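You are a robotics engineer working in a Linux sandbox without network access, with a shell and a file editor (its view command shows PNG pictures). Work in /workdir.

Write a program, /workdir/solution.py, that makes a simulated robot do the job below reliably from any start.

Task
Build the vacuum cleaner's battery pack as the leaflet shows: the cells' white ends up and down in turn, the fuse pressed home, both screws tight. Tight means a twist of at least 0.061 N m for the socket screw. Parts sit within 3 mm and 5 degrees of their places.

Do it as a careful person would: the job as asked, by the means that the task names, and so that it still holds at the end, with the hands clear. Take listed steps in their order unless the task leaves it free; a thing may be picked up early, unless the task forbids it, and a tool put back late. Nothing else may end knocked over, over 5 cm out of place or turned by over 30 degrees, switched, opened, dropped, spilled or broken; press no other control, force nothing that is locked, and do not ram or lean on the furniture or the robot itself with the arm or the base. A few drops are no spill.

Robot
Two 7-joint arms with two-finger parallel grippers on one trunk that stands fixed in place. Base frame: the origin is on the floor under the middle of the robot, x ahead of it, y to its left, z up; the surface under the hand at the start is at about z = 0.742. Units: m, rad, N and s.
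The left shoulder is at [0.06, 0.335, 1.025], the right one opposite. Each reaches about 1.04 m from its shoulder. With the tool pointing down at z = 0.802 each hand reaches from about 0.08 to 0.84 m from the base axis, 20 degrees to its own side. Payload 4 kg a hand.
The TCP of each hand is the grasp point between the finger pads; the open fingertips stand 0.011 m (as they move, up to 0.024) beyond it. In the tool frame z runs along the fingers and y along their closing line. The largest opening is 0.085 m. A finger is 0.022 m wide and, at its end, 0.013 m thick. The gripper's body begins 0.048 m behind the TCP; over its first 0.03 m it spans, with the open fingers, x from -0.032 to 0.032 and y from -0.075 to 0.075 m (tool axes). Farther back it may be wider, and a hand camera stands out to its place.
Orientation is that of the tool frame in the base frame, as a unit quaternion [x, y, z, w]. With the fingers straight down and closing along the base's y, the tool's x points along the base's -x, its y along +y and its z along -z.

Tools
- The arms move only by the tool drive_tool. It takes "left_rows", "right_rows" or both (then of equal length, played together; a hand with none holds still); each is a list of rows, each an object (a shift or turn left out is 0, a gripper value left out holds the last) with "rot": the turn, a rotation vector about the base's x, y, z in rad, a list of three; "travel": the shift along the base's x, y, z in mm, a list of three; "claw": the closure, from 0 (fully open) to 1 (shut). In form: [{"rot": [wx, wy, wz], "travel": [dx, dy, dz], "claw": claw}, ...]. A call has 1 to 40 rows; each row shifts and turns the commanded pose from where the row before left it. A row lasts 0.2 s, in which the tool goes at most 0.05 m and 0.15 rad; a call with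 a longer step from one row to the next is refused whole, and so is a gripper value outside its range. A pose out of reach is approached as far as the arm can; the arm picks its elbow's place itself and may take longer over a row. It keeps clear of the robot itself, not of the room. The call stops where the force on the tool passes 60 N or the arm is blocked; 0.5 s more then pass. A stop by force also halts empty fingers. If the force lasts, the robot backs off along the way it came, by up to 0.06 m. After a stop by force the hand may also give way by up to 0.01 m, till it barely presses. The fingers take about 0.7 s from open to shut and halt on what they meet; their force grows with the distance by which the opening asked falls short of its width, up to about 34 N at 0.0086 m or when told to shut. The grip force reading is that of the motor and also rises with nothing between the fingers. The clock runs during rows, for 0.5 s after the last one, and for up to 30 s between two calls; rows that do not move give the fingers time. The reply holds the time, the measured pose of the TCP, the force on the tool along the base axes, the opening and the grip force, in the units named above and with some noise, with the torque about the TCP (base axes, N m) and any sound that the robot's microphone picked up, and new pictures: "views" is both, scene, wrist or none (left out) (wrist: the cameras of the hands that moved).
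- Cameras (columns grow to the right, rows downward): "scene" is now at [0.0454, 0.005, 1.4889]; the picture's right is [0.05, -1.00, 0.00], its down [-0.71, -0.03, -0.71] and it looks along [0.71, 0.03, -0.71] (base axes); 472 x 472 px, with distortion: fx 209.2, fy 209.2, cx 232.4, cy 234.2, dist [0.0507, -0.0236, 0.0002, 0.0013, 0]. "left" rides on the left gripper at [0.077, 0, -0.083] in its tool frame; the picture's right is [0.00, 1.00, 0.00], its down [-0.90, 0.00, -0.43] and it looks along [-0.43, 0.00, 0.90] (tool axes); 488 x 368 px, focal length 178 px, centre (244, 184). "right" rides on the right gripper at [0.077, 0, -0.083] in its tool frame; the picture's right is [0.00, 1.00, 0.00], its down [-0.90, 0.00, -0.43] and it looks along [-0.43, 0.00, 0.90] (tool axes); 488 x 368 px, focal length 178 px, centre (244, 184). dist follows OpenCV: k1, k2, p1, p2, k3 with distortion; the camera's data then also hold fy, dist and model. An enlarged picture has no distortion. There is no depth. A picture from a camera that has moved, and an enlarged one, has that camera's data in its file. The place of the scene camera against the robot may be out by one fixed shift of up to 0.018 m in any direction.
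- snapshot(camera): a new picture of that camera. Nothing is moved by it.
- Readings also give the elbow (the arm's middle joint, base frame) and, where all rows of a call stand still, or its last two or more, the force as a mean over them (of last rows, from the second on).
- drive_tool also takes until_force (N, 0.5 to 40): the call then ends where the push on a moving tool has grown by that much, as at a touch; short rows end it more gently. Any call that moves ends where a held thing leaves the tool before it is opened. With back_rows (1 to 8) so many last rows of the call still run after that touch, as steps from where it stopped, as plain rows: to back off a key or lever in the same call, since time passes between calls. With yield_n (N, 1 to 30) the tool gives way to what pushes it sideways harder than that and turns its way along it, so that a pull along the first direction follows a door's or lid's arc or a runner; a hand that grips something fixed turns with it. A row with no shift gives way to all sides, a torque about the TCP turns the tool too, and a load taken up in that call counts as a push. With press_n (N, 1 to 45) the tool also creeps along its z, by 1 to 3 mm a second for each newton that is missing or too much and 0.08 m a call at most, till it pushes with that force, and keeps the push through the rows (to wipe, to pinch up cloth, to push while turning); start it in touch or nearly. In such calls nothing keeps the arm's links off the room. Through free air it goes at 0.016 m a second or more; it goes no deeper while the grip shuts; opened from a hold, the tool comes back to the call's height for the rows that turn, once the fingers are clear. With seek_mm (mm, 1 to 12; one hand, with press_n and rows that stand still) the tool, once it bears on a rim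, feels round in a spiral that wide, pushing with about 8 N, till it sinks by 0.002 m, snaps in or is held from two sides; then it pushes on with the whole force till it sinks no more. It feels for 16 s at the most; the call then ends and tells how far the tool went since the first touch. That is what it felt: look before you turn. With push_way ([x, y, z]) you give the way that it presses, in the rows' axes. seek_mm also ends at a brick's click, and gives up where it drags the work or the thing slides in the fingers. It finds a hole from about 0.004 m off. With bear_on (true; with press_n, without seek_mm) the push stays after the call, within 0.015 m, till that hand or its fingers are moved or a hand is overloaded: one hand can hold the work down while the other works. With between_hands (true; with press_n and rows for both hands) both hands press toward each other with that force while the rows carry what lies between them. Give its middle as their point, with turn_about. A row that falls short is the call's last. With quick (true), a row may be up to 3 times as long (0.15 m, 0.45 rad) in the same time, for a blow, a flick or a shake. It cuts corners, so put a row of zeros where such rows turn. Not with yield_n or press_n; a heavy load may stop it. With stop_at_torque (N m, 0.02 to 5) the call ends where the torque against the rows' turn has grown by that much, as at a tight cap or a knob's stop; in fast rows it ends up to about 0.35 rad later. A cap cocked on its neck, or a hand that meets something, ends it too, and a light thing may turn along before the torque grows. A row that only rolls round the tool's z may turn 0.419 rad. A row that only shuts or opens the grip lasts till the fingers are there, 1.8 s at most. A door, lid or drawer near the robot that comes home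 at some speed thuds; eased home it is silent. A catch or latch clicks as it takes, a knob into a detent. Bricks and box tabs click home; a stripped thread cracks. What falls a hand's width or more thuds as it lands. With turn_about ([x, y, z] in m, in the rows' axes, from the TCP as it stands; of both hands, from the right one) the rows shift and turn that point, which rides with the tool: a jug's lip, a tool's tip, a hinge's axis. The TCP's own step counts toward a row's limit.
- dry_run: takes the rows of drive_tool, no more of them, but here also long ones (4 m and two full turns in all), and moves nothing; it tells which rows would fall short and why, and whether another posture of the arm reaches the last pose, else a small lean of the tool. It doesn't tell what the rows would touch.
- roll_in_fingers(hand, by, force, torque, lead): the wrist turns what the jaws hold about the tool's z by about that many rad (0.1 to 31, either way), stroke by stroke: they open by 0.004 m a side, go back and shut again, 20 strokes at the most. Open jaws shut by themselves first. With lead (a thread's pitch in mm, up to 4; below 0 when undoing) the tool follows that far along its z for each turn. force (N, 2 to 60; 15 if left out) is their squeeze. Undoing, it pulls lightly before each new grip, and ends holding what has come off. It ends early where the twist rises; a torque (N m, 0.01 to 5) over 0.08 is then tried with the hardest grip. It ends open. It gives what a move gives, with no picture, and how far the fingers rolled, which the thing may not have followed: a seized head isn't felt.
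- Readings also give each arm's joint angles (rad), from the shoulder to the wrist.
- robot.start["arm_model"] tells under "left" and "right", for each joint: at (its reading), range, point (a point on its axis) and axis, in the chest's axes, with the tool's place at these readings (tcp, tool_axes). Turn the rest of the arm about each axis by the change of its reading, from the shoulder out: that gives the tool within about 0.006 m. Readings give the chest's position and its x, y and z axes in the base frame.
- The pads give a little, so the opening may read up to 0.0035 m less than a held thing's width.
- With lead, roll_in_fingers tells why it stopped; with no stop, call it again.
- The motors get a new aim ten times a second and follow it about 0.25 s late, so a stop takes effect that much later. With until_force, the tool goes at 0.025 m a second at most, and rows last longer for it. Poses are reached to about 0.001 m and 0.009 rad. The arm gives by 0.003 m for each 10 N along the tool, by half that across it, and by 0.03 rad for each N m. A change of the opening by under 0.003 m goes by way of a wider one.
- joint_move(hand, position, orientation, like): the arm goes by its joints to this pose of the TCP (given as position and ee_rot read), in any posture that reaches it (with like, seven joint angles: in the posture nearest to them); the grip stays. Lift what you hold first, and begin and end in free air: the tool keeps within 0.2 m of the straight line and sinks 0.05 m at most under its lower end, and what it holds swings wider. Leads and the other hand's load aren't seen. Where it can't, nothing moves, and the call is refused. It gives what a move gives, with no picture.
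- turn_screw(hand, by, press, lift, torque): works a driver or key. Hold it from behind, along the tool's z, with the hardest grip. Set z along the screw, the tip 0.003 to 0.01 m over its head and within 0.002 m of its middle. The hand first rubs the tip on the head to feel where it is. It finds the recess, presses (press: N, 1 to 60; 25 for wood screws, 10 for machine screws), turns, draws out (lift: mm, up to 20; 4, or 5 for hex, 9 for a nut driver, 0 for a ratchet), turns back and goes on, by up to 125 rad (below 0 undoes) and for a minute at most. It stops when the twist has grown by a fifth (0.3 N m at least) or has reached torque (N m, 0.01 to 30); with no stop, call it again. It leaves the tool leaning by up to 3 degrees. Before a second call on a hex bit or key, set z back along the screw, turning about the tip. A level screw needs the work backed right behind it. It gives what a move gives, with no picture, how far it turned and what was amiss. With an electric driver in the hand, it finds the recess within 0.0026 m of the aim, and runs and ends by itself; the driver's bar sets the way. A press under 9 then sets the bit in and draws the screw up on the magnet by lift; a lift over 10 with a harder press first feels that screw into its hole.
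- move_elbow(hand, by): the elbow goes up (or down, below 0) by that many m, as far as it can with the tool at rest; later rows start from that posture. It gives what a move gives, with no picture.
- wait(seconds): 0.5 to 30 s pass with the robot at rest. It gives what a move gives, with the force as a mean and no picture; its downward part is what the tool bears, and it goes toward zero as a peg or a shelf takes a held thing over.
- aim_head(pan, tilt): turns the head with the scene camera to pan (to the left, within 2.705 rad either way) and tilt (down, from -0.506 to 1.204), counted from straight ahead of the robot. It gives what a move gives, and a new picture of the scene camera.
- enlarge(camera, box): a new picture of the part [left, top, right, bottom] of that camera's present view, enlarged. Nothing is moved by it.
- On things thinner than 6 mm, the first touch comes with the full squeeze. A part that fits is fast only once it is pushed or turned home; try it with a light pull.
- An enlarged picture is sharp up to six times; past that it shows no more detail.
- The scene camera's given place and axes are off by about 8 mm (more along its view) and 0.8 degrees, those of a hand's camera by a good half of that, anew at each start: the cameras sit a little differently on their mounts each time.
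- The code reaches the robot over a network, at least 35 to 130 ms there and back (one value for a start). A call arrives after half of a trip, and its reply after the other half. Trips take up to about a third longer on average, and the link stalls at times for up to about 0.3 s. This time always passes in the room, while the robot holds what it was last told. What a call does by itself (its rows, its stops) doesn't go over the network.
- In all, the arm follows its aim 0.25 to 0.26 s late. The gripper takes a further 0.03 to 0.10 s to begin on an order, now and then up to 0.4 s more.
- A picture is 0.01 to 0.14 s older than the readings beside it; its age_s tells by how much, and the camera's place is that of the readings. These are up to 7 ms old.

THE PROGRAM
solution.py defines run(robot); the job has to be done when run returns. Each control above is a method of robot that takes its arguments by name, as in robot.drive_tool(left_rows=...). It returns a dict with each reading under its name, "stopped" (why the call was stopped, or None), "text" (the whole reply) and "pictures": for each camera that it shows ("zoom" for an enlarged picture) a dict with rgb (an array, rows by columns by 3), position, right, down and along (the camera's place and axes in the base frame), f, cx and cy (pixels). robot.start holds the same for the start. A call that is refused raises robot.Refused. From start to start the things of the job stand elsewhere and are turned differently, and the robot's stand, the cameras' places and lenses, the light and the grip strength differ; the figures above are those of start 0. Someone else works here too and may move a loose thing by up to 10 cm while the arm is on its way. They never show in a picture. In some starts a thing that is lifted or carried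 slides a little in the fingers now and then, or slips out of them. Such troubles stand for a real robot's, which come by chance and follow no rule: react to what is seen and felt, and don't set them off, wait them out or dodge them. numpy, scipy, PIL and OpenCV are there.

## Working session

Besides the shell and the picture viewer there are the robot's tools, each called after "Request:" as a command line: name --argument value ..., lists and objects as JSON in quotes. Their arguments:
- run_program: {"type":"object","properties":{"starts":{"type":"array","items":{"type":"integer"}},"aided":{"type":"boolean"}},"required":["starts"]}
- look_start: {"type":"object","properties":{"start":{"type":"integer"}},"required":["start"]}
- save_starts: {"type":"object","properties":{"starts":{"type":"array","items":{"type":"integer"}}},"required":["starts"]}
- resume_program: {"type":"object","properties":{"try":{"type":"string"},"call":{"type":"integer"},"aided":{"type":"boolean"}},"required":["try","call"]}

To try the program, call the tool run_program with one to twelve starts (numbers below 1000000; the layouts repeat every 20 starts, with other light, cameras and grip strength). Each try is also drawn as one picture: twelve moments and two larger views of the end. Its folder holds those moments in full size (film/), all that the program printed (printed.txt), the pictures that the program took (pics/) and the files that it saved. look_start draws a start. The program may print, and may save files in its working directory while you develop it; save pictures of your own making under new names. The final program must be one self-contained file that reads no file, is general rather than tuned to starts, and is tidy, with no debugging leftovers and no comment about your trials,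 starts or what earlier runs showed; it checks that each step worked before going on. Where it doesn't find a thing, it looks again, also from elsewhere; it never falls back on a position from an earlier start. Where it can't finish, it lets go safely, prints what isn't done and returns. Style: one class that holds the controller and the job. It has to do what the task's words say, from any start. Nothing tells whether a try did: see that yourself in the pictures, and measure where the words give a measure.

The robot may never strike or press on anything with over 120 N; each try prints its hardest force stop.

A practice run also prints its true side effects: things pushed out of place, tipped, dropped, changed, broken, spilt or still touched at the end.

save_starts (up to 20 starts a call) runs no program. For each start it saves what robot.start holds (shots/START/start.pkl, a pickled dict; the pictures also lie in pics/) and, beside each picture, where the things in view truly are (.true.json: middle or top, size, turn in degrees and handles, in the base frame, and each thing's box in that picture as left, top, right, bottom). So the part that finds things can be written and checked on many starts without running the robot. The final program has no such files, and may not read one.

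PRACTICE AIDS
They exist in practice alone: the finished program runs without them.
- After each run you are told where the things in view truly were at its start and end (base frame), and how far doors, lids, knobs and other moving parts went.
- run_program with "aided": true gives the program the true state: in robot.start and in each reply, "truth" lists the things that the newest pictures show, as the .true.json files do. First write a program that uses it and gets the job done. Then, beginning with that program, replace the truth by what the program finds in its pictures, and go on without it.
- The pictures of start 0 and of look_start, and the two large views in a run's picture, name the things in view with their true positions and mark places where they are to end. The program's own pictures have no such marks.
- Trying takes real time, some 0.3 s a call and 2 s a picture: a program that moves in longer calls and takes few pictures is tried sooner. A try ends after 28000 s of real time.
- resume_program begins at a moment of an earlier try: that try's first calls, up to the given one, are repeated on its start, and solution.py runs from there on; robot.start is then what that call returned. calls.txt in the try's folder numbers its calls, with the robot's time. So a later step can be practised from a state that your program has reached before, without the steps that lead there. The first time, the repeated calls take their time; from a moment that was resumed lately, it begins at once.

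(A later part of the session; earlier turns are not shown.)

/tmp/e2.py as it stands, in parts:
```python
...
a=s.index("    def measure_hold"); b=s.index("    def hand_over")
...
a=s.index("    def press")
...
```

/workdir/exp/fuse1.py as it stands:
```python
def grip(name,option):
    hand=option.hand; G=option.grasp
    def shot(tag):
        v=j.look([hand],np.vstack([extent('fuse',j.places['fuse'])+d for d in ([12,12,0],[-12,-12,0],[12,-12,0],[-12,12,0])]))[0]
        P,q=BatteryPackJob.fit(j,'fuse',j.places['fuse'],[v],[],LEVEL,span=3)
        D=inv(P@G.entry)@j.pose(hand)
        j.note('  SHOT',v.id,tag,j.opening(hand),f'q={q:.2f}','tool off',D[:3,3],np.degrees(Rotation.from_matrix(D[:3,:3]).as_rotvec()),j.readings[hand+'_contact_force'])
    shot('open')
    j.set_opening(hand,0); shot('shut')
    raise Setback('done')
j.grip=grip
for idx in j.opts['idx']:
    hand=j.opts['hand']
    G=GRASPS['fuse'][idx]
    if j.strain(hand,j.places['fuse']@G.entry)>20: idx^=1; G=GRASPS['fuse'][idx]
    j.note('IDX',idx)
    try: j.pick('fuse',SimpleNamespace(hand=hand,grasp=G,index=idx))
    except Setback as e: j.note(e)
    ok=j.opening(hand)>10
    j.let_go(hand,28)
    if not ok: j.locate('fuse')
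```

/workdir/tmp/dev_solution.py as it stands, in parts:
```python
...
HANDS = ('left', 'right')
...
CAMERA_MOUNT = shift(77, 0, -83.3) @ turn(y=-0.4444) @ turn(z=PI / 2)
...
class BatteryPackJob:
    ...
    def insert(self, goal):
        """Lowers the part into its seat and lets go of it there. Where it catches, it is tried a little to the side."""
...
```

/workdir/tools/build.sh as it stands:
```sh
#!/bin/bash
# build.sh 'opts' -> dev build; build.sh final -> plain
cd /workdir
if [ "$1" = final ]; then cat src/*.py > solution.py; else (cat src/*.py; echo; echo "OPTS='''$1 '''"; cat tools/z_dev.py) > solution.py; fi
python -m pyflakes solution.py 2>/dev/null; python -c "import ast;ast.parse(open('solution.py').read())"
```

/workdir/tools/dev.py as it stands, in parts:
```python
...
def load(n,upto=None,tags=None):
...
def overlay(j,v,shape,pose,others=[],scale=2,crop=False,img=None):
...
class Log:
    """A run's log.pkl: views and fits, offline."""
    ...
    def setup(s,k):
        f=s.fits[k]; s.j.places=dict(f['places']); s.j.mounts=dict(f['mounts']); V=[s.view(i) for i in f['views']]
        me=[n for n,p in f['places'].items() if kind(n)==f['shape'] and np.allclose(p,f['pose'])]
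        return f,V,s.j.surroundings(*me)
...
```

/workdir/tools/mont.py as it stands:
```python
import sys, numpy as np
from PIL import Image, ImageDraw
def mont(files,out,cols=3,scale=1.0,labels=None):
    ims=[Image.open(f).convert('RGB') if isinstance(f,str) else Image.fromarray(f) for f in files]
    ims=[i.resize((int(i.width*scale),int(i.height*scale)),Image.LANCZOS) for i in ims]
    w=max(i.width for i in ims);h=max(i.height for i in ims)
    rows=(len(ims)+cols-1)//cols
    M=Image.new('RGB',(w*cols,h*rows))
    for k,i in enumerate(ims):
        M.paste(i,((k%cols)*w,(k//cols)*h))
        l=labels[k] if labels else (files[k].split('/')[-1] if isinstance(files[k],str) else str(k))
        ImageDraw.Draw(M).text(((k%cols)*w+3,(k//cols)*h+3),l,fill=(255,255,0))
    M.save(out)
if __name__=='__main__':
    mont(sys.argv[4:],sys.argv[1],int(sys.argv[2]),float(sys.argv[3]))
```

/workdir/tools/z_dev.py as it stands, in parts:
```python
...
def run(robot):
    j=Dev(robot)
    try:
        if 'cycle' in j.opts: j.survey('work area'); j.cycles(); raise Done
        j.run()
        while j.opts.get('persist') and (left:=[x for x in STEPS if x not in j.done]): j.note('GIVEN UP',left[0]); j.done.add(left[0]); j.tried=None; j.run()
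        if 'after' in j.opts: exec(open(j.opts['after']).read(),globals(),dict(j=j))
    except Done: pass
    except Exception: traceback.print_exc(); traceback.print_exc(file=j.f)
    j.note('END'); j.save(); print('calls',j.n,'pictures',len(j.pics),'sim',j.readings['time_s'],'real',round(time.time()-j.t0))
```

```bash
cd /workdir; sed -i "s/exec(open(j.opts\['after'\]).read(),globals(),dict(j=j))/exec(open(j.opts['after']).read(),dict(globals(),j=j))/" tools/z_dev.py; cut -c1-200 runs/027_start60/log.txt | head -50; rm -f tmp/lock*; tools/build.sh "last=None
skip=['install','tighten','stow']
after='/workdir/exp/fuse1.py'
hand='right'
idx=[3,3,1,3,7,1,5,3,7,11]"
```

```text
[0 t=0 r=0] STEP survey work area
[22 t=41 r=41]   fit 0 find_base jig q=0.49 d [-12.8   0.7   0. ] [ 0.   0.  -3.4] 
[22 t=41 r=42]   fit 1 find_base base q=0.20 d [ 0.6 -1.1 -0. ] [-0. -0. -0.] 
[22 t=41 r=43]   fit 2 find_base base q=0.55 d [ 0.6 -0.9 -0. ] [-0.  -0.  -0.1] 
[42 t=80 r=88]   fit 3 find_base jig q=0.60 d [6.8 6.2 0.1] [0.1 0.  2. ] 
[42 t=80 r=89]   fit 4 find_base base q=0.38 d [ 0.3 -0.1 -0. ] [-0.  -0.  -0.5] 
[42 t=80 r=91]   fit 5 find_base base q=0.49 d [ 0.2 -0.7 -0. ] [-0.1 -0.  -0.5] 
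[42 t=80 r=92]   find stand [0.8, 0.15, 0.14, 0.09] [ 705.9 -202.5    0. ] 
[42 t=80 r=98]   find hood [0.22, 0.12, 0.1, 0.1] [731.  254.7  -0. ] 
[49 t=110 r=127]   find hood [0.77, 0.6, 0.25, 0.29] [744.2 303.4  -0. ] err [-0.8  0.4 -0.5] foot -0.0 tilt 0.0/0
[55 t=134 r=142]   fit 6 recognise hood q=0.70 d [-0.   0.4 -0. ] [0.  0.  0.1] err [-0.8  0.8 -0.5] foot -0.0 tilt 0.1/0
[55 t=134 r=195]   fallen 7 hood q=0.75 [743.9 304.2  -0.3] [ 0.   0.1 10. ] err [-0.8  0.9 -0.8] foot -0.8 tilt 0.4/0 53s
[55 t=134 r=229]   find board [0.47, 0.43, 0.41, 0.33] [610.2 341.8   9.2] 
[61 t=172 r=273]   find board [0.67, 0.68, 0.61, 0.6] [611.9 341.3   9.2] err [-0.1  0.3 -9.6] foot -0.4 tilt 180.0/9
[67 t=205 r=300]   fit 8 recognise board q=0.49 d [ 0.4  0.  -0. ] [ 0.   0.  -0.4] err [ 0.3  0.3 -9.6] foot -0.4 tilt 180.0/9
[67 t=205 r=393]   fallen 9 board q=0.65 [612.1 340.9   7.7] [-1.4  0.4  9.9] err [ 0.5 -0.6 -1.6] foot -0.5 tilt 8.3/9 93s
[67 t=205 r=414]   find upper carrier [0.65, 0.28, 0.28, 0.23] [514.9 272.8   0. ] 
[67 t=205 r=423]   find lower carrier [0.46, 0.31, 0.19] [443.1 270.   -0. ] 
[73 t=243 r=461]   find lower carrier [0.81, 0.62, 0.59, 0.41] [439.3 270.9  13. ] err [-0.7 -0.1  0.5] foot -0.0 tilt 180.0/0
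[79 t=263 r=483]   fit 10 recognise lower carrier q=0.74 d [ 0.1  0.6 -0. ] [-0.   0.   0.2] err [-0.6  0.5  0.5] foot -0.0 tilt 180.0/0
[79 t=263 r=525]   fallen 11 lower carrier q=0.58 [439.2 271.6  -0. ] [-0. -0. 10.] err [-0.8  0.6  0.5] foot -0.1 tilt 0.0/0 42s
[79 t=263 r=535]   find cell 1 [0.8, 0.77, 0.71, 0.71] [ 529.7 -288.6   13. ] 
[79 t=263 r=545]   find cell 3 [0.77, 0.71, 0.71, 0.43] [ 526.6 -254.6   13. ] 
[79 t=263 r=554]   find cell 5 [0.71, 0.71, 0.69, 0.52] [ 521.5 -188.9   13. ] 
[79 t=263 r=564]   find cell 2 [0.71, 0.69, 0.69, 0.52] [ 524.1 -222.1   13. ] 
[79 t=263 r=575]   find cell 4 [0.69, 0.69, 0.5, 0.43] [ 519.  -155.4   13. ] 
[79 t=263 r=583]   find cell 6 [0.69, 0.43] [ 516.3 -121.7   13. ] 
[79 t=263 r=588]   find fuse [0.72, 0.33] [734.  -46.7   2.5] 
[79 t=263 r=589]   find screw 1 [0.6, 0.52] [683.9 207.1  -0. ] 
[79 t=263 r=591]   find screw 2 [0.52, 0.55, 0.39, 0.27] [715.5  66.4  -0. ] 
[85 t=301 r=621] IDX 3
[89 t=311 r=630]   fit 12 pick fuse q=0.86 d [-1.2 -4.4  0. ] [-0.   0.  -0.3] err [-0.6 -1.9  0.5] foot 0.1 tilt 90.0/90
Traceback (most recent call last):
  File "solution.py", line 1547, in run
    if 'after' in j.opts: exec(open(j.opts['after']).read(),globals(),dict(j=j))
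                          ~~~~^^^^^^^^^^^^^^^^^^^^^^^^^^^^^^^^^^^^^^^^^^^^^^^^^^
  File "<string>", line 17, in <module>
  File "solution.py", line 1099, in pick
    self.grip(name, option)
    ~~~~~~~~~^^^^^^^^^^^^^^
  File "<string>", line 8, in grip
  File "<string>", line 4, in shot
NameError: name 'j' is not defined
[99 t=320 r=638] END
```

Request:
run_program --starts '[40,80]' --aided true

```text
start 40: the program ran to its end; ended at 471 s after 252 calls; force stops 0; side effects: none; picture: runs/028_start40/film.png
truly, at the start (base frame, m): lower cell carrier middle [0.44, 0.271, 0.748], turned -112.0 degrees; pack cell middle [0.55, -0.12, 0.755], turned -86.0 degrees; pack cell middle [0.552, -0.153, 0.755], turned -86.0 degrees; pack cell middle [0.554, -0.186, 0.755], turned -86.0 degrees; pack cell middle [0.557, -0.219, 0.755], turned -86.0 degrees; pack cell middle [0.559, -0.252, 0.755], turned -86.0 degrees; pack cell middle [0.561, -0.285, 0.755], turned -86.0 degrees; upper cell carrier middle [0.515, 0.274, 0.75], turned -94.0 degrees; protection board middle [0.612, 0.341, 0.756], turned -34.0 degrees; pack hood middle [0.745, 0.303, 0.787], turned 74.0 degrees; pack fuse middle [0.742, -0.047, 0.744], turned 105.0 degrees; hex screwdriver middle [0.704, -0.202, 0.823], turned -101.0 degrees; new cell tray middle [0.556, -0.203, 0.747], turned -86.0 degrees; board rest middle [0.586, 0.319, 0.748], turned -80.0 degrees; screw block middle [0.655, -0.095, 0.748], turned -90.0 degrees; screwdriver stand middle [0.704, -0.203, 0.765], turned -101.0 degrees
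truly, at the end (base frame, m): lower cell carrier middle [0.44, 0.271, 0.748], turned -112.0 degrees; pack cell middle [0.55, -0.12, 0.755], turned -86.0 degrees; pack cell middle [0.552, -0.153, 0.755], turned -86.0 degrees; pack cell middle [0.554, -0.186, 0.755], turned -86.0 degrees; pack cell middle [0.557, -0.219, 0.755], turned -86.0 degrees; pack cell middle [0.559, -0.252, 0.755], turned -86.0 degrees; pack cell middle [0.561, -0.285, 0.755], turned -86.0 degrees; upper cell carrier middle [0.515, 0.274, 0.75], turned -94.0 degrees; protection board middle [0.612, 0.341, 0.756], turned -34.0 degrees; pack hood middle [0.745, 0.303, 0.787], turned 74.0 degrees; pack fuse middle [0.747, -0.05, 0.744], turned 111.0 degrees; socket screw middle [0.711, 0.064, 0.752], turned -2.0 degrees; hex screwdriver middle [0.704, -0.202, 0.823], turned -101.0 degrees; screw block middle [0.655, -0.095, 0.748], turned -90.0 degrees; leaflet middle [0.93, 0.039, 0.875], turned -97.0 degrees; screwdriver stand middle [0.704, -0.203, 0.765], turned -101.0 degrees
The battery pack is built.
calls 252 pictures 54 sim 470.7 real 638

start 80: the program ran to its end; ended at 473 s after 260 calls; force stops 0; side effects: none; picture: runs/028_start80/film.png
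truly, at the start (base frame, m): lower cell carrier middle [0.44, 0.271, 0.748], turned -112.0 degrees; pack cell middle [0.55, -0.12, 0.755], turned -86.0 degrees; pack cell middle [0.552, -0.153, 0.755], turned -86.0 degrees; pack cell middle [0.554, -0.186, 0.755], turned -86.0 degrees; pack cell middle [0.557, -0.219, 0.755], turned -86.0 degrees; pack cell middle [0.559, -0.252, 0.755], turned -86.0 degrees; pack cell middle [0.561, -0.285, 0.755], turned -86.0 degrees; upper cell carrier middle [0.515, 0.274, 0.75], turned -94.0 degrees; protection board middle [0.612, 0.341, 0.756], turned -34.0 degrees; pack hood middle [0.745, 0.303, 0.787], turned 74.0 degrees; pack fuse middle [0.742, -0.047, 0.744], turned 105.0 degrees; board rest middle [0.586, 0.319, 0.748], turned -80.0 degrees; pack base middle [0.545, 0.062, 0.79], turned -90.0 degrees; fuse block middle [0.665, 0.095, 0.747], turned -90.0 degrees; new cell tray middle [0.556, -0.203, 0.747], turned -86.0 degrees; hex screwdriver middle [0.704, -0.202, 0.823], turned -101.0 degrees
truly, at the end (base frame, m): lower cell carrier middle [0.44, 0.271, 0.748], turned -112.0 degrees; pack cell middle [0.55, -0.12, 0.755], turned -86.0 degrees; pack cell middle [0.552, -0.153, 0.755], turned -86.0 degrees; pack cell middle [0.554, -0.186, 0.755], turned -86.0 degrees; pack cell middle [0.557, -0.219, 0.755], turned -86.0 degrees; pack cell middle [0.559, -0.252, 0.755], turned -86.0 degrees; pack cell middle [0.561, -0.285, 0.755], turned -86.0 degrees; upper cell carrier middle [0.515, 0.274, 0.75], turned -94.0 degrees; protection board middle [0.612, 0.341, 0.756], turned -34.0 degrees; pack hood middle [0.745, 0.303, 0.787], turned 74.0 degrees; pack fuse middle [0.743, -0.046, 0.744], turned 93.0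 degrees; socket screw middle [0.711, 0.064, 0.752], turned -2.0 degrees; hex screwdriver middle [0.704, -0.202, 0.823], turned -101.0 degrees; screw block middle [0.655, -0.095, 0.748], turned -90.0 degrees; leaflet middle [0.93, 0.039, 0.875], turned -97.0 degrees; fuse block middle [0.665, 0.095, 0.747], turned -90.0 degrees
The battery pack is built.
calls 260 pictures 58 sim 473.3 real 642
```

```bash
cd /workdir; for s in 40 80; do grep -E "IDX|SHOT|fit .* pick|find_base" runs/028_start$s/log.txt | cut -c1-170; done; cd tmp; cat > x5.py <<'E'
from dev import *
E
python - <<'E'
import sys; sys.path.insert(0,'/workdir/tools')
from dev import *
L=Log('027_start60')
for k in (0,3):
    for h,m in L.fits[k]['mounts'].items():
        D=inv(CAMERA_MOUNT)@m; print(k,h,D[:3,3],np.degrees(Rotation.from_matrix(D[:3,:3]).as_rotvec()))
print([f['views'] for f in L.fits[:4]], L.fits[0]['pose'][:2,3],L.fits[3]['pose'][:2,3],L.fits[3]['result'][:2,3])
f,V,O=L.setup(3)
mont([overlay(L.j,v,'jig',f['result'],[],scale=1) for v in V],'/workdir/tmp/a.png',4,1.0)
E
```

```text
[20 t=34 r=45]   fit 0 find_base jig q=0.82 d [ 2.5 -1.6  0. ] [-0.   0.   2.9] 
[20 t=34 r=47]   fit 1 find_base base q=0.38 d [ 0.7 -0.   0. ] [-0.  -0.  -0.1] 
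[20 t=34 r=48]   fit 2 find_base base q=0.82 d [ 0.7 -0.1  0. ] [-0.1 -0.  -0.1] 
[51 t=202 r=370] IDX 3
[55 t=212 r=378]   fit 6 pick fuse q=0.98 d [-0.8 -0.3  0. ] [-0.   0.  -1.1] err [-0.7 -0.4  0.5] foot 0.1 tilt 90.0/90
[63 t=218 r=385]   SHOT 19 open 27.7 q=0.97 tool off [ 0.  -0.1 -0.1] [ 0.2 -0.  -0.1] [0.2, -0.4, 0.4]
[66 t=221 r=388]   SHOT 20 shut 18.8 q=0.96 tool off [-0.8 -0.   0.5] [-0.2  0.2  0. ] [0.2, 0.1, 0.1]
[68 t=223 r=390] IDX 3
[72 t=230 r=396]   fit 7 pick fuse q=0.96 d [0.5 0.2 0. ] [0.  0.  0.4] err [-0.2 -0.2  0.5] foot 0.1 tilt 90.0/90
[82 t=240 r=404]   SHOT 22 open 27.8 q=0.97 tool off [ 0.4  0.  -0.2] [ 0.1 -0.4 -0.2] [0.7, -0.6, 0.0]
[85 t=242 r=408]   SHOT 23 shut 18.7 q=0.96 tool off [ 0.5  0.1 -0.2] [ 0.1 -0.4 -0.2] [0.1, -0.6, 0.0]
[87 t=245 r=410] IDX 0
[91 t=256 r=419]   fit 8 pick fuse q=0.97 d [0.2 0.3 0. ] [-0.   0.  -0.1] err [-0.   0.1  0.5] foot 0.1 tilt 90.0/90
[100 t=264 r=427]   SHOT 25 open 28.1 q=0.98 tool off [0.3 0.1 0.4] [ 0.1 -0.5 -0.1] [0.2, 0.0, 0.2]
[103 t=267 r=430]   SHOT 26 shut 19.0 q=0.96 tool off [0.4 0.1 0.5] [ 0.1 -0.5  0.3] [0.0, 0.0, 0.3]
[105 t=269 r=433] IDX 3
[109 t=281 r=445]   fit 9 pick fuse q=0.98 d [-0.  -0.4  0. ] [-0.   0.   0.1] err [-0.1 -0.4  0.5] foot 0.1 tilt 90.0/90
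[120 t=290 r=454]   SHOT 28 open 27.9 q=0.98 tool off [ 0.7 -0.1 -0.4] [-0.2 -0.  -0. ] [0.4, 0.6, 0.8]
[123 t=292 r=458]   SHOT 29 shut 18.8 q=0.96 tool off [ 0.6 -0.4 -0.4] [-0.2 -0.  -0. ] [-0.4, -0.8, -0.1]
[125 t=295 r=461] IDX 7
[129 t=302 r=468]   fit 10 pick fuse q=0.97 d [ 0.4 -1.7  0. ] [-0.   0.   0.2] err [-0.7 -0.1  0.5] foot 0.1 tilt 90.0/90
[139 t=310 r=474]   SHOT 31 open 27.9 q=0.97 tool off [ 0.3 -0.1  0.3] [ 0. -0.  0.] [-0.3, 0.5, -0.1]
[142 t=312 r=477]   SHOT 32 shut 18.5 q=0.93 tool off [-0.7 -0.1 -0.7] [-0.  -0.   0.3] [0.0, -0.1, 0.4]
[144 t=315 r=478] IDX 0
[148 t=326 r=487]   fit 11 pick fuse q=0.97 d [0.5 0.4 0. ] [-0.   0.   0.5] err [-0.2  0.3  0.5] foot 0.1 tilt 90.0/90
[159 t=338 r=496]   SHOT 34 open 28.1 q=0.98 tool off [-0.3 -0.  -0.1] [-0.2 -0.  -0.2] [-0.9, 0.2, 0.2]
[162 t=340 r=500]   SHOT 35 shut 18.8 q=0.96 tool off [-0.6 -0.  -0.8] [ 0.2  0.  -0. ] [1.1, -0.1, 3.1]
[164 t=342 r=502] IDX 4
[168 t=349 r=507]   fit 12 pick fuse q=0.96 d [-0.6  0.1  0. ] [-0.   0.  -0.3] err [0.3 0.4 0.5] foot 0.1 tilt 90.0/90
[175 t=357 r=512] IDX 3
[179 t=368 r=522]   fit 13 pick fuse q=0.98 d [-0.1 -0.   0. ] [-0.  -0.   0.4] err [0.2 0.3 0.5] foot 0.1 tilt 90.0/90
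[188 t=375 r=530]   SHOT 38 open 28.2 q=0.97 tool off [0.4 0.1 0.2] [ 0.  -0.   0.1] [0.1, 0.6, 0.2]
[191 t=378 r=534]   SHOT 39 shut 18.7 q=0.96 tool off [ 0.3 -0.   0.2] [ 0.  -0.  -0.3] [-0.1, 0.8, -0.1]
[193 t=380 r=536] IDX 7
[197 t=387 r=544]   fit 14 pick fuse q=0.97 d [ 0.3 -0.1  0. ] [-0.   0.   0.1] err [-0.6  0.2  0.5] foot 0.1 tilt 90.0/90
[205 t=394 r=551]   SHOT 41 open 28.3 q=0.97 tool off [ 0.3 -0.1  0.5] [ 0.  -0.1  0. ] [0.2, -0.2, -0.2]
[208 t=396 r=556]   SHOT 42 shut 0.0 q=0.37 tool off [-2.1 -3.2 -1.1] [-0.8  0.2  4. ] [1.0, -0.9, 0.2]
[222 t=423 r=587] IDX 11
[226 t=434 r=597]   fit 16 pick fuse q=0.97 d [-0.2  0.1  0. ] [ 0.  -0.   0.3] err [-0.5 -0.3  0.6] foot 0.1 tilt 90.0/90
[235 t=441 r=605]   SHOT 48 open 28.2 q=0.90 tool off [-0.3  0.1  0. ] [0.1 0.1 0.2] [-0.1, -0.5, 0.1]
[238 t=444 r=609]   SHOT 49 shut 0.3 q=0.93 tool off [-0.4  0.3  0.1] [ 0.2  0.1 -0.3] [-0.6, -0.5, 0.3]
[20 t=32 r=42]   fit 0 find_base jig q=0.85 d [4.2 4.4 0. ] [0.  0.  2.8] 
[20 t=32 r=43]   fit 1 find_base base q=0.37 d [ 0.7 -0.1  0. ] [-0.  -0.  -0.1] 
[20 t=32 r=44]   fit 2 find_base base q=0.81 d [ 0.6 -0.2  0. ] [-0.   0.  -0.1] 
[51 t=199 r=365] IDX 3
[55 t=209 r=373]   fit 6 pick fuse q=0.97 d [-0.1 -0.1  0. ] [-0.  0. -1.] err [-0.5 -0.5  0.5] foot 0.1 tilt 90.0/90
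[61 t=214 r=377]   SHOT 19 open 28.0 q=0.97 tool off [-0.4 -0.4  0.4] [-0.1  0.1 -0.3] [0.2, -0.8, -1.1]
[64 t=216 r=381]   SHOT 20 shut 18.8 q=0.95 tool off [ 1.2  0.1 -0.9] [-0.1  0.2 -0.6] [0.9, 0.4, 2.5]
[66 t=219 r=383] IDX 3
[70 t=225 r=389]   fit 7 pick fuse q=0.97 d [ 0.2 -3.6  0. ] [-0.   0.   0.1] err [-0.3 -0.   0.5] foot 0.1 tilt 90.0/90
[78 t=231 r=394]   SHOT 22 open 28.6 q=0.97 tool off [-0.1 -0.2  0.1] [ 0.1 -0.  -0.1] [0.5, 0.8, -0.5]
[81 t=234 r=398]   SHOT 23 shut 18.7 q=0.96 tool off [-0.1  0.1  0.1] [ 0.1 -0.  -0.1] [0.7, -0.2, -0.4]
[83 t=236 r=400] IDX 0
[87 t=247 r=409]   fit 8 pick fuse q=0.98 d [0.  0.5 0. ] [-0.   0.  -0.4] err [-0.3  0.5  0.5] foot 0.1 tilt 90.0/90
[96 t=254 r=416]   SHOT 25 open 27.9 q=0.98 tool off [0.6 0.  0.2] [-0.   0.2  0.1] [0.2, 0.5, 0.2]
[99 t=257 r=419]   SHOT 26 shut 18.8 q=0.96 tool off [ 0.5 -0.3  0.1] [-0.   0.2  0.1] [0.0, -0.2, 0.0]
[101 t=259 r=422] IDX 3
[105 t=270 r=433]   fit 9 pick fuse q=0.96 d [-0.1  0.1  0. ] [-0.   0.   0.3] err [-0.4 -0.5  0.5] foot 0.1 tilt 90.0/90
[114 t=277 r=441]   SHOT 28 open 28.3 q=0.97 tool off [-0.1  0.3  0.1] [ 0.  -0.   0.1] [0.1, -1.4, -0.5]
[117 t=280 r=444]   SHOT 29 shut 19.1 q=0.96 tool off [-0.1  0.1  0.1] [ 0.  -0.   0.1] [0.4, -0.5, 0.3]
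[119 t=282 r=447] IDX 7
[123 t=289 r=454]   fit 10 pick fuse q=0.98 d [-0.1 -0.   0. ] [-0.  0.  0.] err [-0.5 -0.5  0.5] foot 0.1 tilt 90.0/90
[133 t=296 r=460]   SHOT 31 open 27.7 q=0.97 tool off [ 0.1 -0.4  0. ] [0.1 0.2 0.3] [0.0, 0.4, -0.2]
[136 t=299 r=463]   SHOT 32 shut 0.0 q=0.29 tool off [ 0.1  4.6 -0.6] [  2.1   0.2 -10.7] [0.0, 0.0, 1.4]
[150 t=324 r=486] IDX 0
[154 t=332 r=492]   fit 12 pick fuse q=0.98 d [ 0.1 -0.1  0. ] [0.  0.  0.2] err [-0.4 -0.6  0.5] foot 0.1 tilt 90.0/90
[164 t=341 r=501]   SHOT 38 open 28.0 q=0.98 tool off [-0.3 -0.3 -0.5] [ 0.3  0.  -0. ] [0.3, 0.6, -0.3]
[167 t=343 r=504]   SHOT 39 shut 19.0 q=0.98 tool off [ 0.1 -0.3 -0.1] [-0.   0.1 -0.2] [0.2, -0.2, -0.6]
[169 t=345 r=506] IDX 4
[173 t=353 r=511]   fit 13 pick fuse q=0.97 d [-0.1 -0.   0. ] [-0.   0.  -0.7] err [-0.5  0.4  0.5] foot 0.1 tilt 90.0/90
[180 t=360 r=518] IDX 3
[184 t=371 r=529]   fit 14 pick fuse q=0.97 d [-0.1 -0.   0. ] [-0.   0.   0.8] err [-0.5  0.3  0.5] foot 0.1 tilt 90.0/90
[189 t=375 r=534]   SHOT 42 open 27.9 q=0.97 tool off [ 0.2  0.2 -0.7] [-0.1  0.1  0.3] [0.0, 0.4, 0.3]
[192 t=378 r=537]   SHOT 43 shut 0.0 q=0.94 tool off [ 0.8 -0.2 -2.5] [0.  0.1 0.1] [-1.3, -0.3, 2.9]
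[206 t=404 r=569] IDX 7
[210 t=415 r=577]   fit 16 pick fuse q=0.92 d [ 0.1 -0.   0. ] [-0.   0.   0.7] err [-0.3 -0.2  0.6] foot 0.2 tilt 90.0/90
[222 t=424 r=588]   SHOT 49 open 27.7 q=0.96 tool off [-0.2  0.6  0.7] [-0.1  0.3  0.3] [-0.1, -0.6, -0.3]
[225 t=426 r=593]   SHOT 50 shut 18.9 q=0.94 tool off [-0.6 -0.2  0.4] [ 0.   0.3 -0.2] [0.4, 0.1, -0.3]
[227 t=429 r=595] IDX 11
[231 t=436 r=602]   fit 17 pick fuse q=0.97 d [ 0.2 -0.1  0. ] [-0.   0.  -0.3] err [-0.1 -0.3  0.6] foot 0.2 tilt 90.0/90
[243 t=445 r=612]   SHOT 52 open 27.9 q=0.97 tool off [-0.5  0.   0.2] [-0.2 -0.1  0.1] [0.1, -0.1, 0.7]
[246 t=448 r=615]   SHOT 53 shut 0.2 q=0.94 tool off [-0.2 -0.9  0.3] [-0.9 -0.1  2.1] [0.0, 0.3, -0.1]
0 left [ 5.65  0.68 -5.81] [-0.02 -1.79  1.93]
0 right [  29.29   51.54 -115.49] [-0.02 -1.84  2.05]
3 left [-0.55  0.49 -5.79] [-0.01  0.57 -0.84]
3 right [ 0. -0.  0.] [ 0. -0.  0.]
[[2, 3, 4, 5, 6, 7, 8, 9], [2, 3, 4, 5, 6, 7, 8, 9], [2, 3, 4, 5, 6, 7, 8, 9], [12, 13, 14, 15, 16, 17, 18, 19]] [544.  56.] [542.  50.] [545.92  55.33]
```

View /workdir/tmp/a.png

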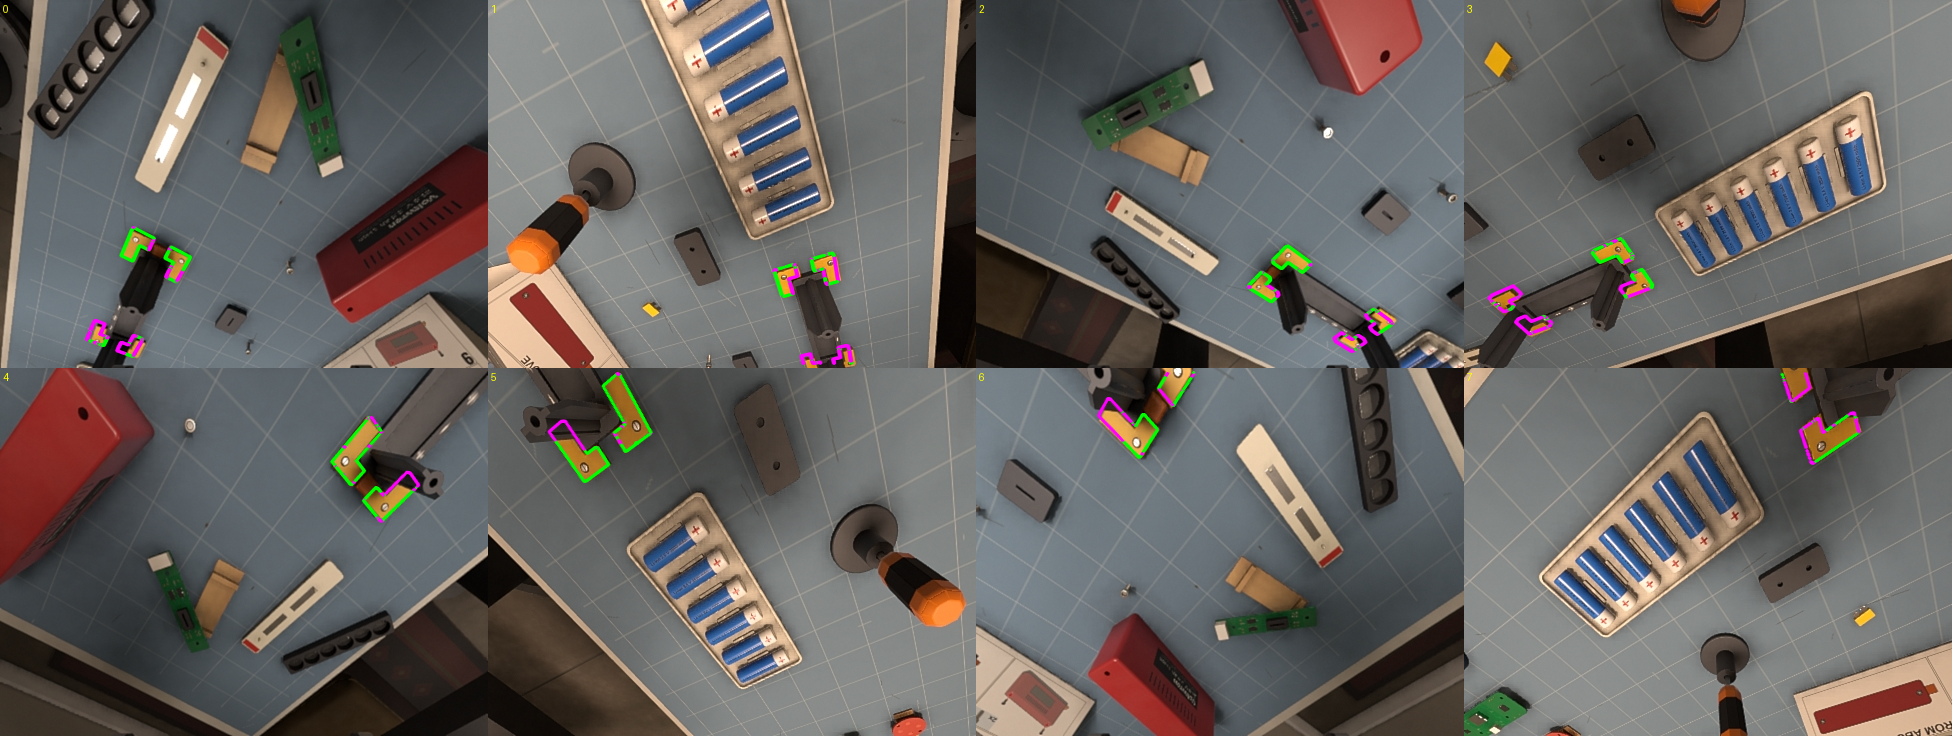

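Request:
save_starts --starts '[100,101,102,103,104,105,106,107,108,109,110,111,112,113,114,115,116,117,118,119]'

```text
shots/100: start.pkl, pics/000_scene.true.json, pics/000_right.true.json, pics/000_left.true.json
shots/101: start.pkl, pics/000_scene.true.json, pics/000_right.true.json, pics/000_left.true.json
shots/102: start.pkl, pics/000_scene.true.json, pics/000_right.true.json, pics/000_left.true.json
shots/103: start.pkl, pics/000_scene.true.json, pics/000_right.true.json, pics/000_left.true.json
shots/104: start.pkl, pics/000_scene.true.json, pics/000_right.true.json, pics/000_left.true.json
shots/105: start.pkl, pics/000_scene.true.json, pics/000_right.true.json, pics/000_left.true.json
shots/106: start.pkl, pics/000_scene.true.json, pics/000_right.true.json, pics/000_left.true.json
shots/107: start.pkl, pics/000_scene.true.json, pics/000_right.true.json, pics/000_left.true.json
shots/108: start.pkl, pics/000_scene.true.json, pics/000_right.true.json, pics/000_left.true.json
shots/109: start.pkl, pics/000_scene.true.json, pics/000_right.true.json, pics/000_left.true.json
shots/110: start.pkl, pics/000_scene.true.json, pics/000_right.true.json, pics/000_left.true.json
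shots/111: start.pkl, pics/000_scene.true.json, pics/000_right.true.json, pics/000_left.true.json
shots/112: start.pkl, pics/000_scene.true.json, pics/000_right.true.json, pics/000_left.true.json
shots/113: start.pkl, pics/000_scene.true.json, pics/000_right.true.json, pics/000_left.true.json
shots/114: start.pkl, pics/000_scene.true.json, pics/000_right.true.json, pics/000_left.true.json
shots/115: start.pkl, pics/000_scene.true.json, pics/000_right.true.json, pics/000_left.true.json
shots/116: start.pkl, pics/000_scene.true.json, pics/000_right.true.json, pics/000_left.true.json
shots/117: start.pkl, pics/000_scene.true.json, pics/000_right.true.json, pics/000_left.true.json
shots/118: start.pkl, pics/000_scene.true.json, pics/000_right.true.json, pics/000_left.true.json
shots/119: start.pkl, pics/000_scene.true.json, pics/000_right.true.json, pics/000_left.true.json
```

Request:
save_starts --starts '[120,121,122,123,124,125,126,127,128,129,130,131,132,133,134,135,136,137,138,139]'

```text
shots/120: start.pkl, pics/000_scene.true.json, pics/000_right.true.json, pics/000_left.true.json
shots/121: start.pkl, pics/000_scene.true.json, pics/000_right.true.json, pics/000_left.true.json
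shots/122: start.pkl, pics/000_scene.true.json, pics/000_right.true.json, pics/000_left.true.json
shots/123: start.pkl, pics/000_scene.true.json, pics/000_right.true.json, pics/000_left.true.json
shots/124: start.pkl, pics/000_scene.true.json, pics/000_right.true.json, pics/000_left.true.json
shots/125: start.pkl, pics/000_scene.true.json, pics/000_right.true.json, pics/000_left.true.json
shots/126: start.pkl, pics/000_scene.true.json, pics/000_right.true.json, pics/000_left.true.json
shots/127: start.pkl, pics/000_scene.true.json, pics/000_right.true.json, pics/000_left.true.json
shots/128: start.pkl, pics/000_scene.true.json, pics/000_right.true.json, pics/000_left.true.json
shots/129: start.pkl, pics/000_scene.true.json, pics/000_right.true.json, pics/000_left.true.json
shots/130: start.pkl, pics/000_scene.true.json, pics/000_right.true.json, pics/000_left.true.json
shots/131: start.pkl, pics/000_scene.true.json, pics/000_right.true.json, pics/000_left.true.json
shots/132: start.pkl, pics/000_scene.true.json, pics/000_right.true.json, pics/000_left.true.json
shots/133: start.pkl, pics/000_scene.true.json, pics/000_right.true.json, pics/000_left.true.json
shots/134: start.pkl, pics/000_scene.true.json, pics/000_right.true.json, pics/000_left.true.json
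shots/135: start.pkl, pics/000_scene.true.json, pics/000_right.true.json, pics/000_left.true.json
shots/136: start.pkl, pics/000_scene.true.json, pics/000_right.true.json, pics/000_left.true.json
shots/137: start.pkl, pics/000_scene.true.json, pics/000_right.true.json, pics/000_left.true.json
shots/138: start.pkl, pics/000_scene.true.json, pics/000_right.true.json, pics/000_left.true.json
shots/139: start.pkl, pics/000_scene.true.json, pics/000_right.true.json, pics/000_left.true.json
```

Request:
save_starts --starts '[140,141,142,143,144,145,146,147,148,149,150,151,152,153,154,155,156,157,158,159]'

```text
shots/140: start.pkl, pics/000_scene.true.json, pics/000_right.true.json, pics/000_left.true.json
shots/141: start.pkl, pics/000_scene.true.json, pics/000_right.true.json, pics/000_left.true.json
shots/142: start.pkl, pics/000_scene.true.json, pics/000_right.true.json, pics/000_left.true.json
shots/143: start.pkl, pics/000_scene.true.json, pics/000_right.true.json, pics/000_left.true.json
shots/144: start.pkl, pics/000_scene.true.json, pics/000_right.true.json, pics/000_left.true.json
shots/145: start.pkl, pics/000_scene.true.json, pics/000_right.true.json, pics/000_left.true.json
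shots/146: start.pkl, pics/000_scene.true.json, pics/000_right.true.json, pics/000_left.true.json
shots/147: start.pkl, pics/000_scene.true.json, pics/000_right.true.json, pics/000_left.true.json
shots/148: start.pkl, pics/000_scene.true.json, pics/000_right.true.json, pics/000_left.true.json
shots/149: start.pkl, pics/000_scene.true.json, pics/000_right.true.json, pics/000_left.true.json
shots/150: start.pkl, pics/000_scene.true.json, pics/000_right.true.json, pics/000_left.true.json
shots/151: start.pkl, pics/000_scene.true.json, pics/000_right.true.json, pics/000_left.true.json
shots/152: start.pkl, pics/000_scene.true.json, pics/000_right.true.json, pics/000_left.true.json
shots/153: start.pkl, pics/000_scene.true.json, pics/000_right.true.json, pics/000_left.true.json
shots/154: start.pkl, pics/000_scene.true.json, pics/000_right.true.json, pics/000_left.true.json
shots/155: start.pkl, pics/000_scene.true.json, pics/000_right.true.json, pics/000_left.true.json
shots/156: start.pkl, pics/000_scene.true.json, pics/000_right.true.json, pics/000_left.true.json
shots/157: start.pkl, pics/000_scene.true.json, pics/000_right.true.json, pics/000_left.true.json
shots/158: start.pkl, pics/000_scene.true.json, pics/000_right.true.json, pics/000_left.true.json
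shots/159: start.pkl, pics/000_scene.true.json, pics/000_right.true.json, pics/000_left.true.json
```

Request:
save_starts --starts '[60,160,161,162,163,164,165,166,167,168,169,170,171,172,173,174,175,176,177,178]'

```text
shots/60: start.pkl, pics/000_scene.true.json, pics/000_right.true.json, pics/000_left.true.json
shots/160: start.pkl, pics/000_scene.true.json, pics/000_right.true.json, pics/000_left.true.json
shots/161: start.pkl, pics/000_scene.true.json, pics/000_right.true.json, pics/000_left.true.json
shots/162: start.pkl, pics/000_scene.true.json, pics/000_right.true.json, pics/000_left.true.json
shots/163: start.pkl, pics/000_scene.true.json, pics/000_right.true.json, pics/000_left.true.json
shots/164: start.pkl, pics/000_scene.true.json, pics/000_right.true.json, pics/000_left.true.json
shots/165: start.pkl, pics/000_scene.true.json, pics/000_right.true.json, pics/000_left.true.json
shots/166: start.pkl, pics/000_scene.true.json, pics/000_right.true.json, pics/000_left.true.json
shots/167: start.pkl, pics/000_scene.true.json, pics/000_right.true.json, pics/000_left.true.json
shots/168: start.pkl, pics/000_scene.true.json, pics/000_right.true.json, pics/000_left.true.json
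shots/169: start.pkl, pics/000_scene.true.json, pics/000_right.true.json, pics/000_left.true.json
shots/170: start.pkl, pics/000_scene.true.json, pics/000_right.true.json, pics/000_left.true.json
shots/171: start.pkl, pics/000_scene.true.json, pics/000_right.true.json, pics/000_left.true.json
shots/172: start.pkl, pics/000_scene.true.json, pics/000_right.true.json, pics/000_left.true.json
shots/173: start.pkl, pics/000_scene.true.json, pics/000_right.true.json, pics/000_left.true.json
shots/174: start.pkl, pics/000_scene.true.json, pics/000_right.true.json, pics/000_left.true.json
shots/175: start.pkl, pics/000_scene.true.json, pics/000_right.true.json, pics/000_left.true.json
shots/176: start.pkl, pics/000_scene.true.json, pics/000_right.true.json, pics/000_left.true.json
shots/177: start.pkl, pics/000_scene.true.json, pics/000_right.true.json, pics/000_left.true.json
shots/178: start.pkl, pics/000_scene.true.json, pics/000_right.true.json, pics/000_left.true.json
```

```bash
cd /workdir/tmp; cat > y1.py <<'E'
import sys; sys.path.insert(0,'/workdir/tools')
from dev import *
rows=[]
for d in sorted(glob.glob('/workdir/shots/*/start.pkl')):
    n=int(d.split('/')[-2]); S=pickle.load(open(d,'rb'))
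    for h in HANDS:
        p=S['pictures'][h]; im=p['rgb'].astype(np.float32)+6
        r,g,b=cv2.split(np.log(cv2.GaussianBlur(im,(0,0),.9))); hue=np.stack([r-g,b-g],-1)
        v,u=np.mgrid[:368,:488]; ray=((u-244)/p['f'])[...,None]*p['right']+((v-184)/p['f'])[...,None]*p['down']+p['along']
        P=p['position']+ray*((.742-p['position'][2])/np.minimum(ray[...,2:],-.01))
        m=(P[...,0]>.42)&(P[...,0]<.62)&(abs(P[...,1])<.45)&(g>3.5)
        H=cv2.GaussianBlur(np.histogram2d(*hue[m].T,240,[[-.6,.6]]*2)[0],(0,0),2); c=(np.array(divmod(H.argmax(),240))+.5)/200-.6
        k=m&(norm(hue-c,axis=-1)<.04)
        G=im[...,1]; hp=G-cv2.medianBlur(p['rgb'][...,1].copy(),5)-6
        e=cv2.GaussianBlur(G,(0,0),.6); sharp=np.percentile(np.abs(cv2.Laplacian(e,-1)),99)/np.percentile(np.abs(cv2.Sobel(e,-1,1,0)),99)
        rows.append((n,h,c[0],c[1],np.exp(np.median(g[k])),np.std(hp[k][abs(hp[k])<8]),sharp,k.sum()/m.sum(),S[h+'_joint angles']))
pickle.dump(rows,open('casts.pkl','wb'))
A=np.array([r[2:8] for r in rows]); print(len(rows)); print(np.percentile(np.c_[A,A[:,1]-A[:,0],A[:,0]+A[:,1]],[0,2,10,50,90,98,100],axis=0))
for name,key in (('warm',A[:,1]-A[:,0]),('cold',A[:,0]-A[:,1]),('green',A[:,0]+A[:,1]),('magenta',-A[:,0]-A[:,1]),('dark',A[:,2]),('bright',-A[:,2]),('noisy',-A[:,3]),('blurry',A[:,4]),('sharp',-A[:,4])):
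    print(name,[(rows[i][0],rows[i][1][0],round(float(key[i]),2)) for i in np.argsort(key)[:6]])
E
python y1.py
```

```text
200
[[ -0.42  -0.02  95.34   1.34   0.11   0.55   0.01  -0.2 ]
 [ -0.21  -0.01 103.63   1.41   0.12   0.57   0.08  -0.12]
 [ -0.18   0.04 111.23   1.51   0.14   0.61   0.14  -0.09]
 [ -0.14   0.07 130.05   1.65   0.19   0.72   0.21  -0.06]
 [ -0.1    0.12 158.05   1.86   0.26   0.81   0.3   -0.03]
 [ -0.07   0.15 178.73   2.02   0.29   0.89   0.34  -0.01]
 [ -0.02   0.22 187.67   2.05   0.3    0.91   0.65   0.02]]
warm [(60, 'r', 0.01), (141, 'r', 0.04), (152, 'l', 0.07), (1, 'l', 0.08), (149, 'r', 0.08), (163, 'l', 0.09)]
cold [(153, 'l', -0.65), (109, 'r', -0.41), (143, 'l', -0.37), (157, 'r', -0.35), (8, 'r', -0.34), (132, 'r', -0.34)]
green [(153, 'l', -0.2), (6, 'r', -0.15), (18, 'r', -0.12), (104, 'r', -0.12), (137, 'l', -0.11), (174, 'r', -0.11)]
magenta [(162, 'l', -0.02), (155, 'l', 0.01), (141, 'r', 0.01), (109, 'l', 0.01), (3, 'l', 0.01), (115, 'l', 0.02)]
dark [(102, 'r', 95.34), (160, 'r', 98.19), (165, 'l', 98.86), (109, 'l', 102.85), (5, 'r', 103.64), (115, 'r', 104.41)]
bright [(105, 'l', -187.67), (156, 'l', -187.53), (103, 'r', -185.27), (140, 'l', -180.94), (155, 'l', -178.68), (104, 'l', -178.27)]
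noisy [(174, 'l', -2.05), (114, 'r', -2.03), (141, 'r', -2.02), (149, 'l', -2.02), (1, 'r', -2.02), (156, 'l', -1.98)]
blurry [(164, 'r', 0.11), (164, 'l', 0.12), (136, 'l', 0.12), (10, 'l', 0.12), (106, 'l', 0.12), (162, 'r', 0.12)]
sharp [(114, 'r', -0.3), (1, 'r', -0.29), (148, 'l', -0.29), (141, 'r', -0.29), (5, 'l', -0.29), (127, 'l', -0.29)]
```

```bash
cd /workdir/tmp; python - <<'E'
import sys; sys.path.insert(0,'/workdir/tools')
from dev import *
C=[(60,'right'),(141,'right'),(153,'left'),(109,'right'),(102,'right'),(105,'left'),(164,'right'),(114,'right')]
mont([pickle.load(open(f'/workdir/shots/{n}/start.pkl','rb'))['pictures'][h]['rgb'] for n,h in C],'/workdir/tmp/a.png',4,1.0,[f'{n} {h}' for n,h in C])
rows=pickle.load(open('casts.pkl','rb'))
usual = np.array([0.0, 0.3, 0.0, 1.5, 0.0, 1.3, 0.0])
print([(r[0],r[1][0],round(float(np.abs(r[8]-usual)[:6].max()),2)) for r in rows if np.abs(r[8]-usual)[:6].max()>1.2])
E
```

```text
[(10, 'r', 1.25), (102, 'r', 1.37), (106, 'l', 2.12), (11, 'l', 2.27), (116, 'l', 1.32), (117, 'r', 1.3), (119, 'l', 2.41), (120, 'l', 1.28), (122, 'r', 1.48), (125, 'r', 1.21), (130, 'r', 1.49), (135, 'r', 1.29), (137, 'r', 1.5), (138, 'r', 1.24), (142, 'r', 1.46), (145, 'r', 1.36), (147, 'l', 1.27), (15, 'r', 1.42), (150, 'r', 1.44), (151, 'l', 1.46), (153, 'r', 1.33), (155, 'r', 1.38), (156, 'l', 2.16), (16, 'l', 1.53), (163, 'l', 1.27), (165, 'r', 1.43), (166, 'l', 1.42), (17, 'r', 1.26), (173, 'r', 1.36), (175, 'r', 1.27), (5, 'r', 1.45), (60, 'l', 2.33), (7, 'l', 1.33), (9, 'l', 1.22)]
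```

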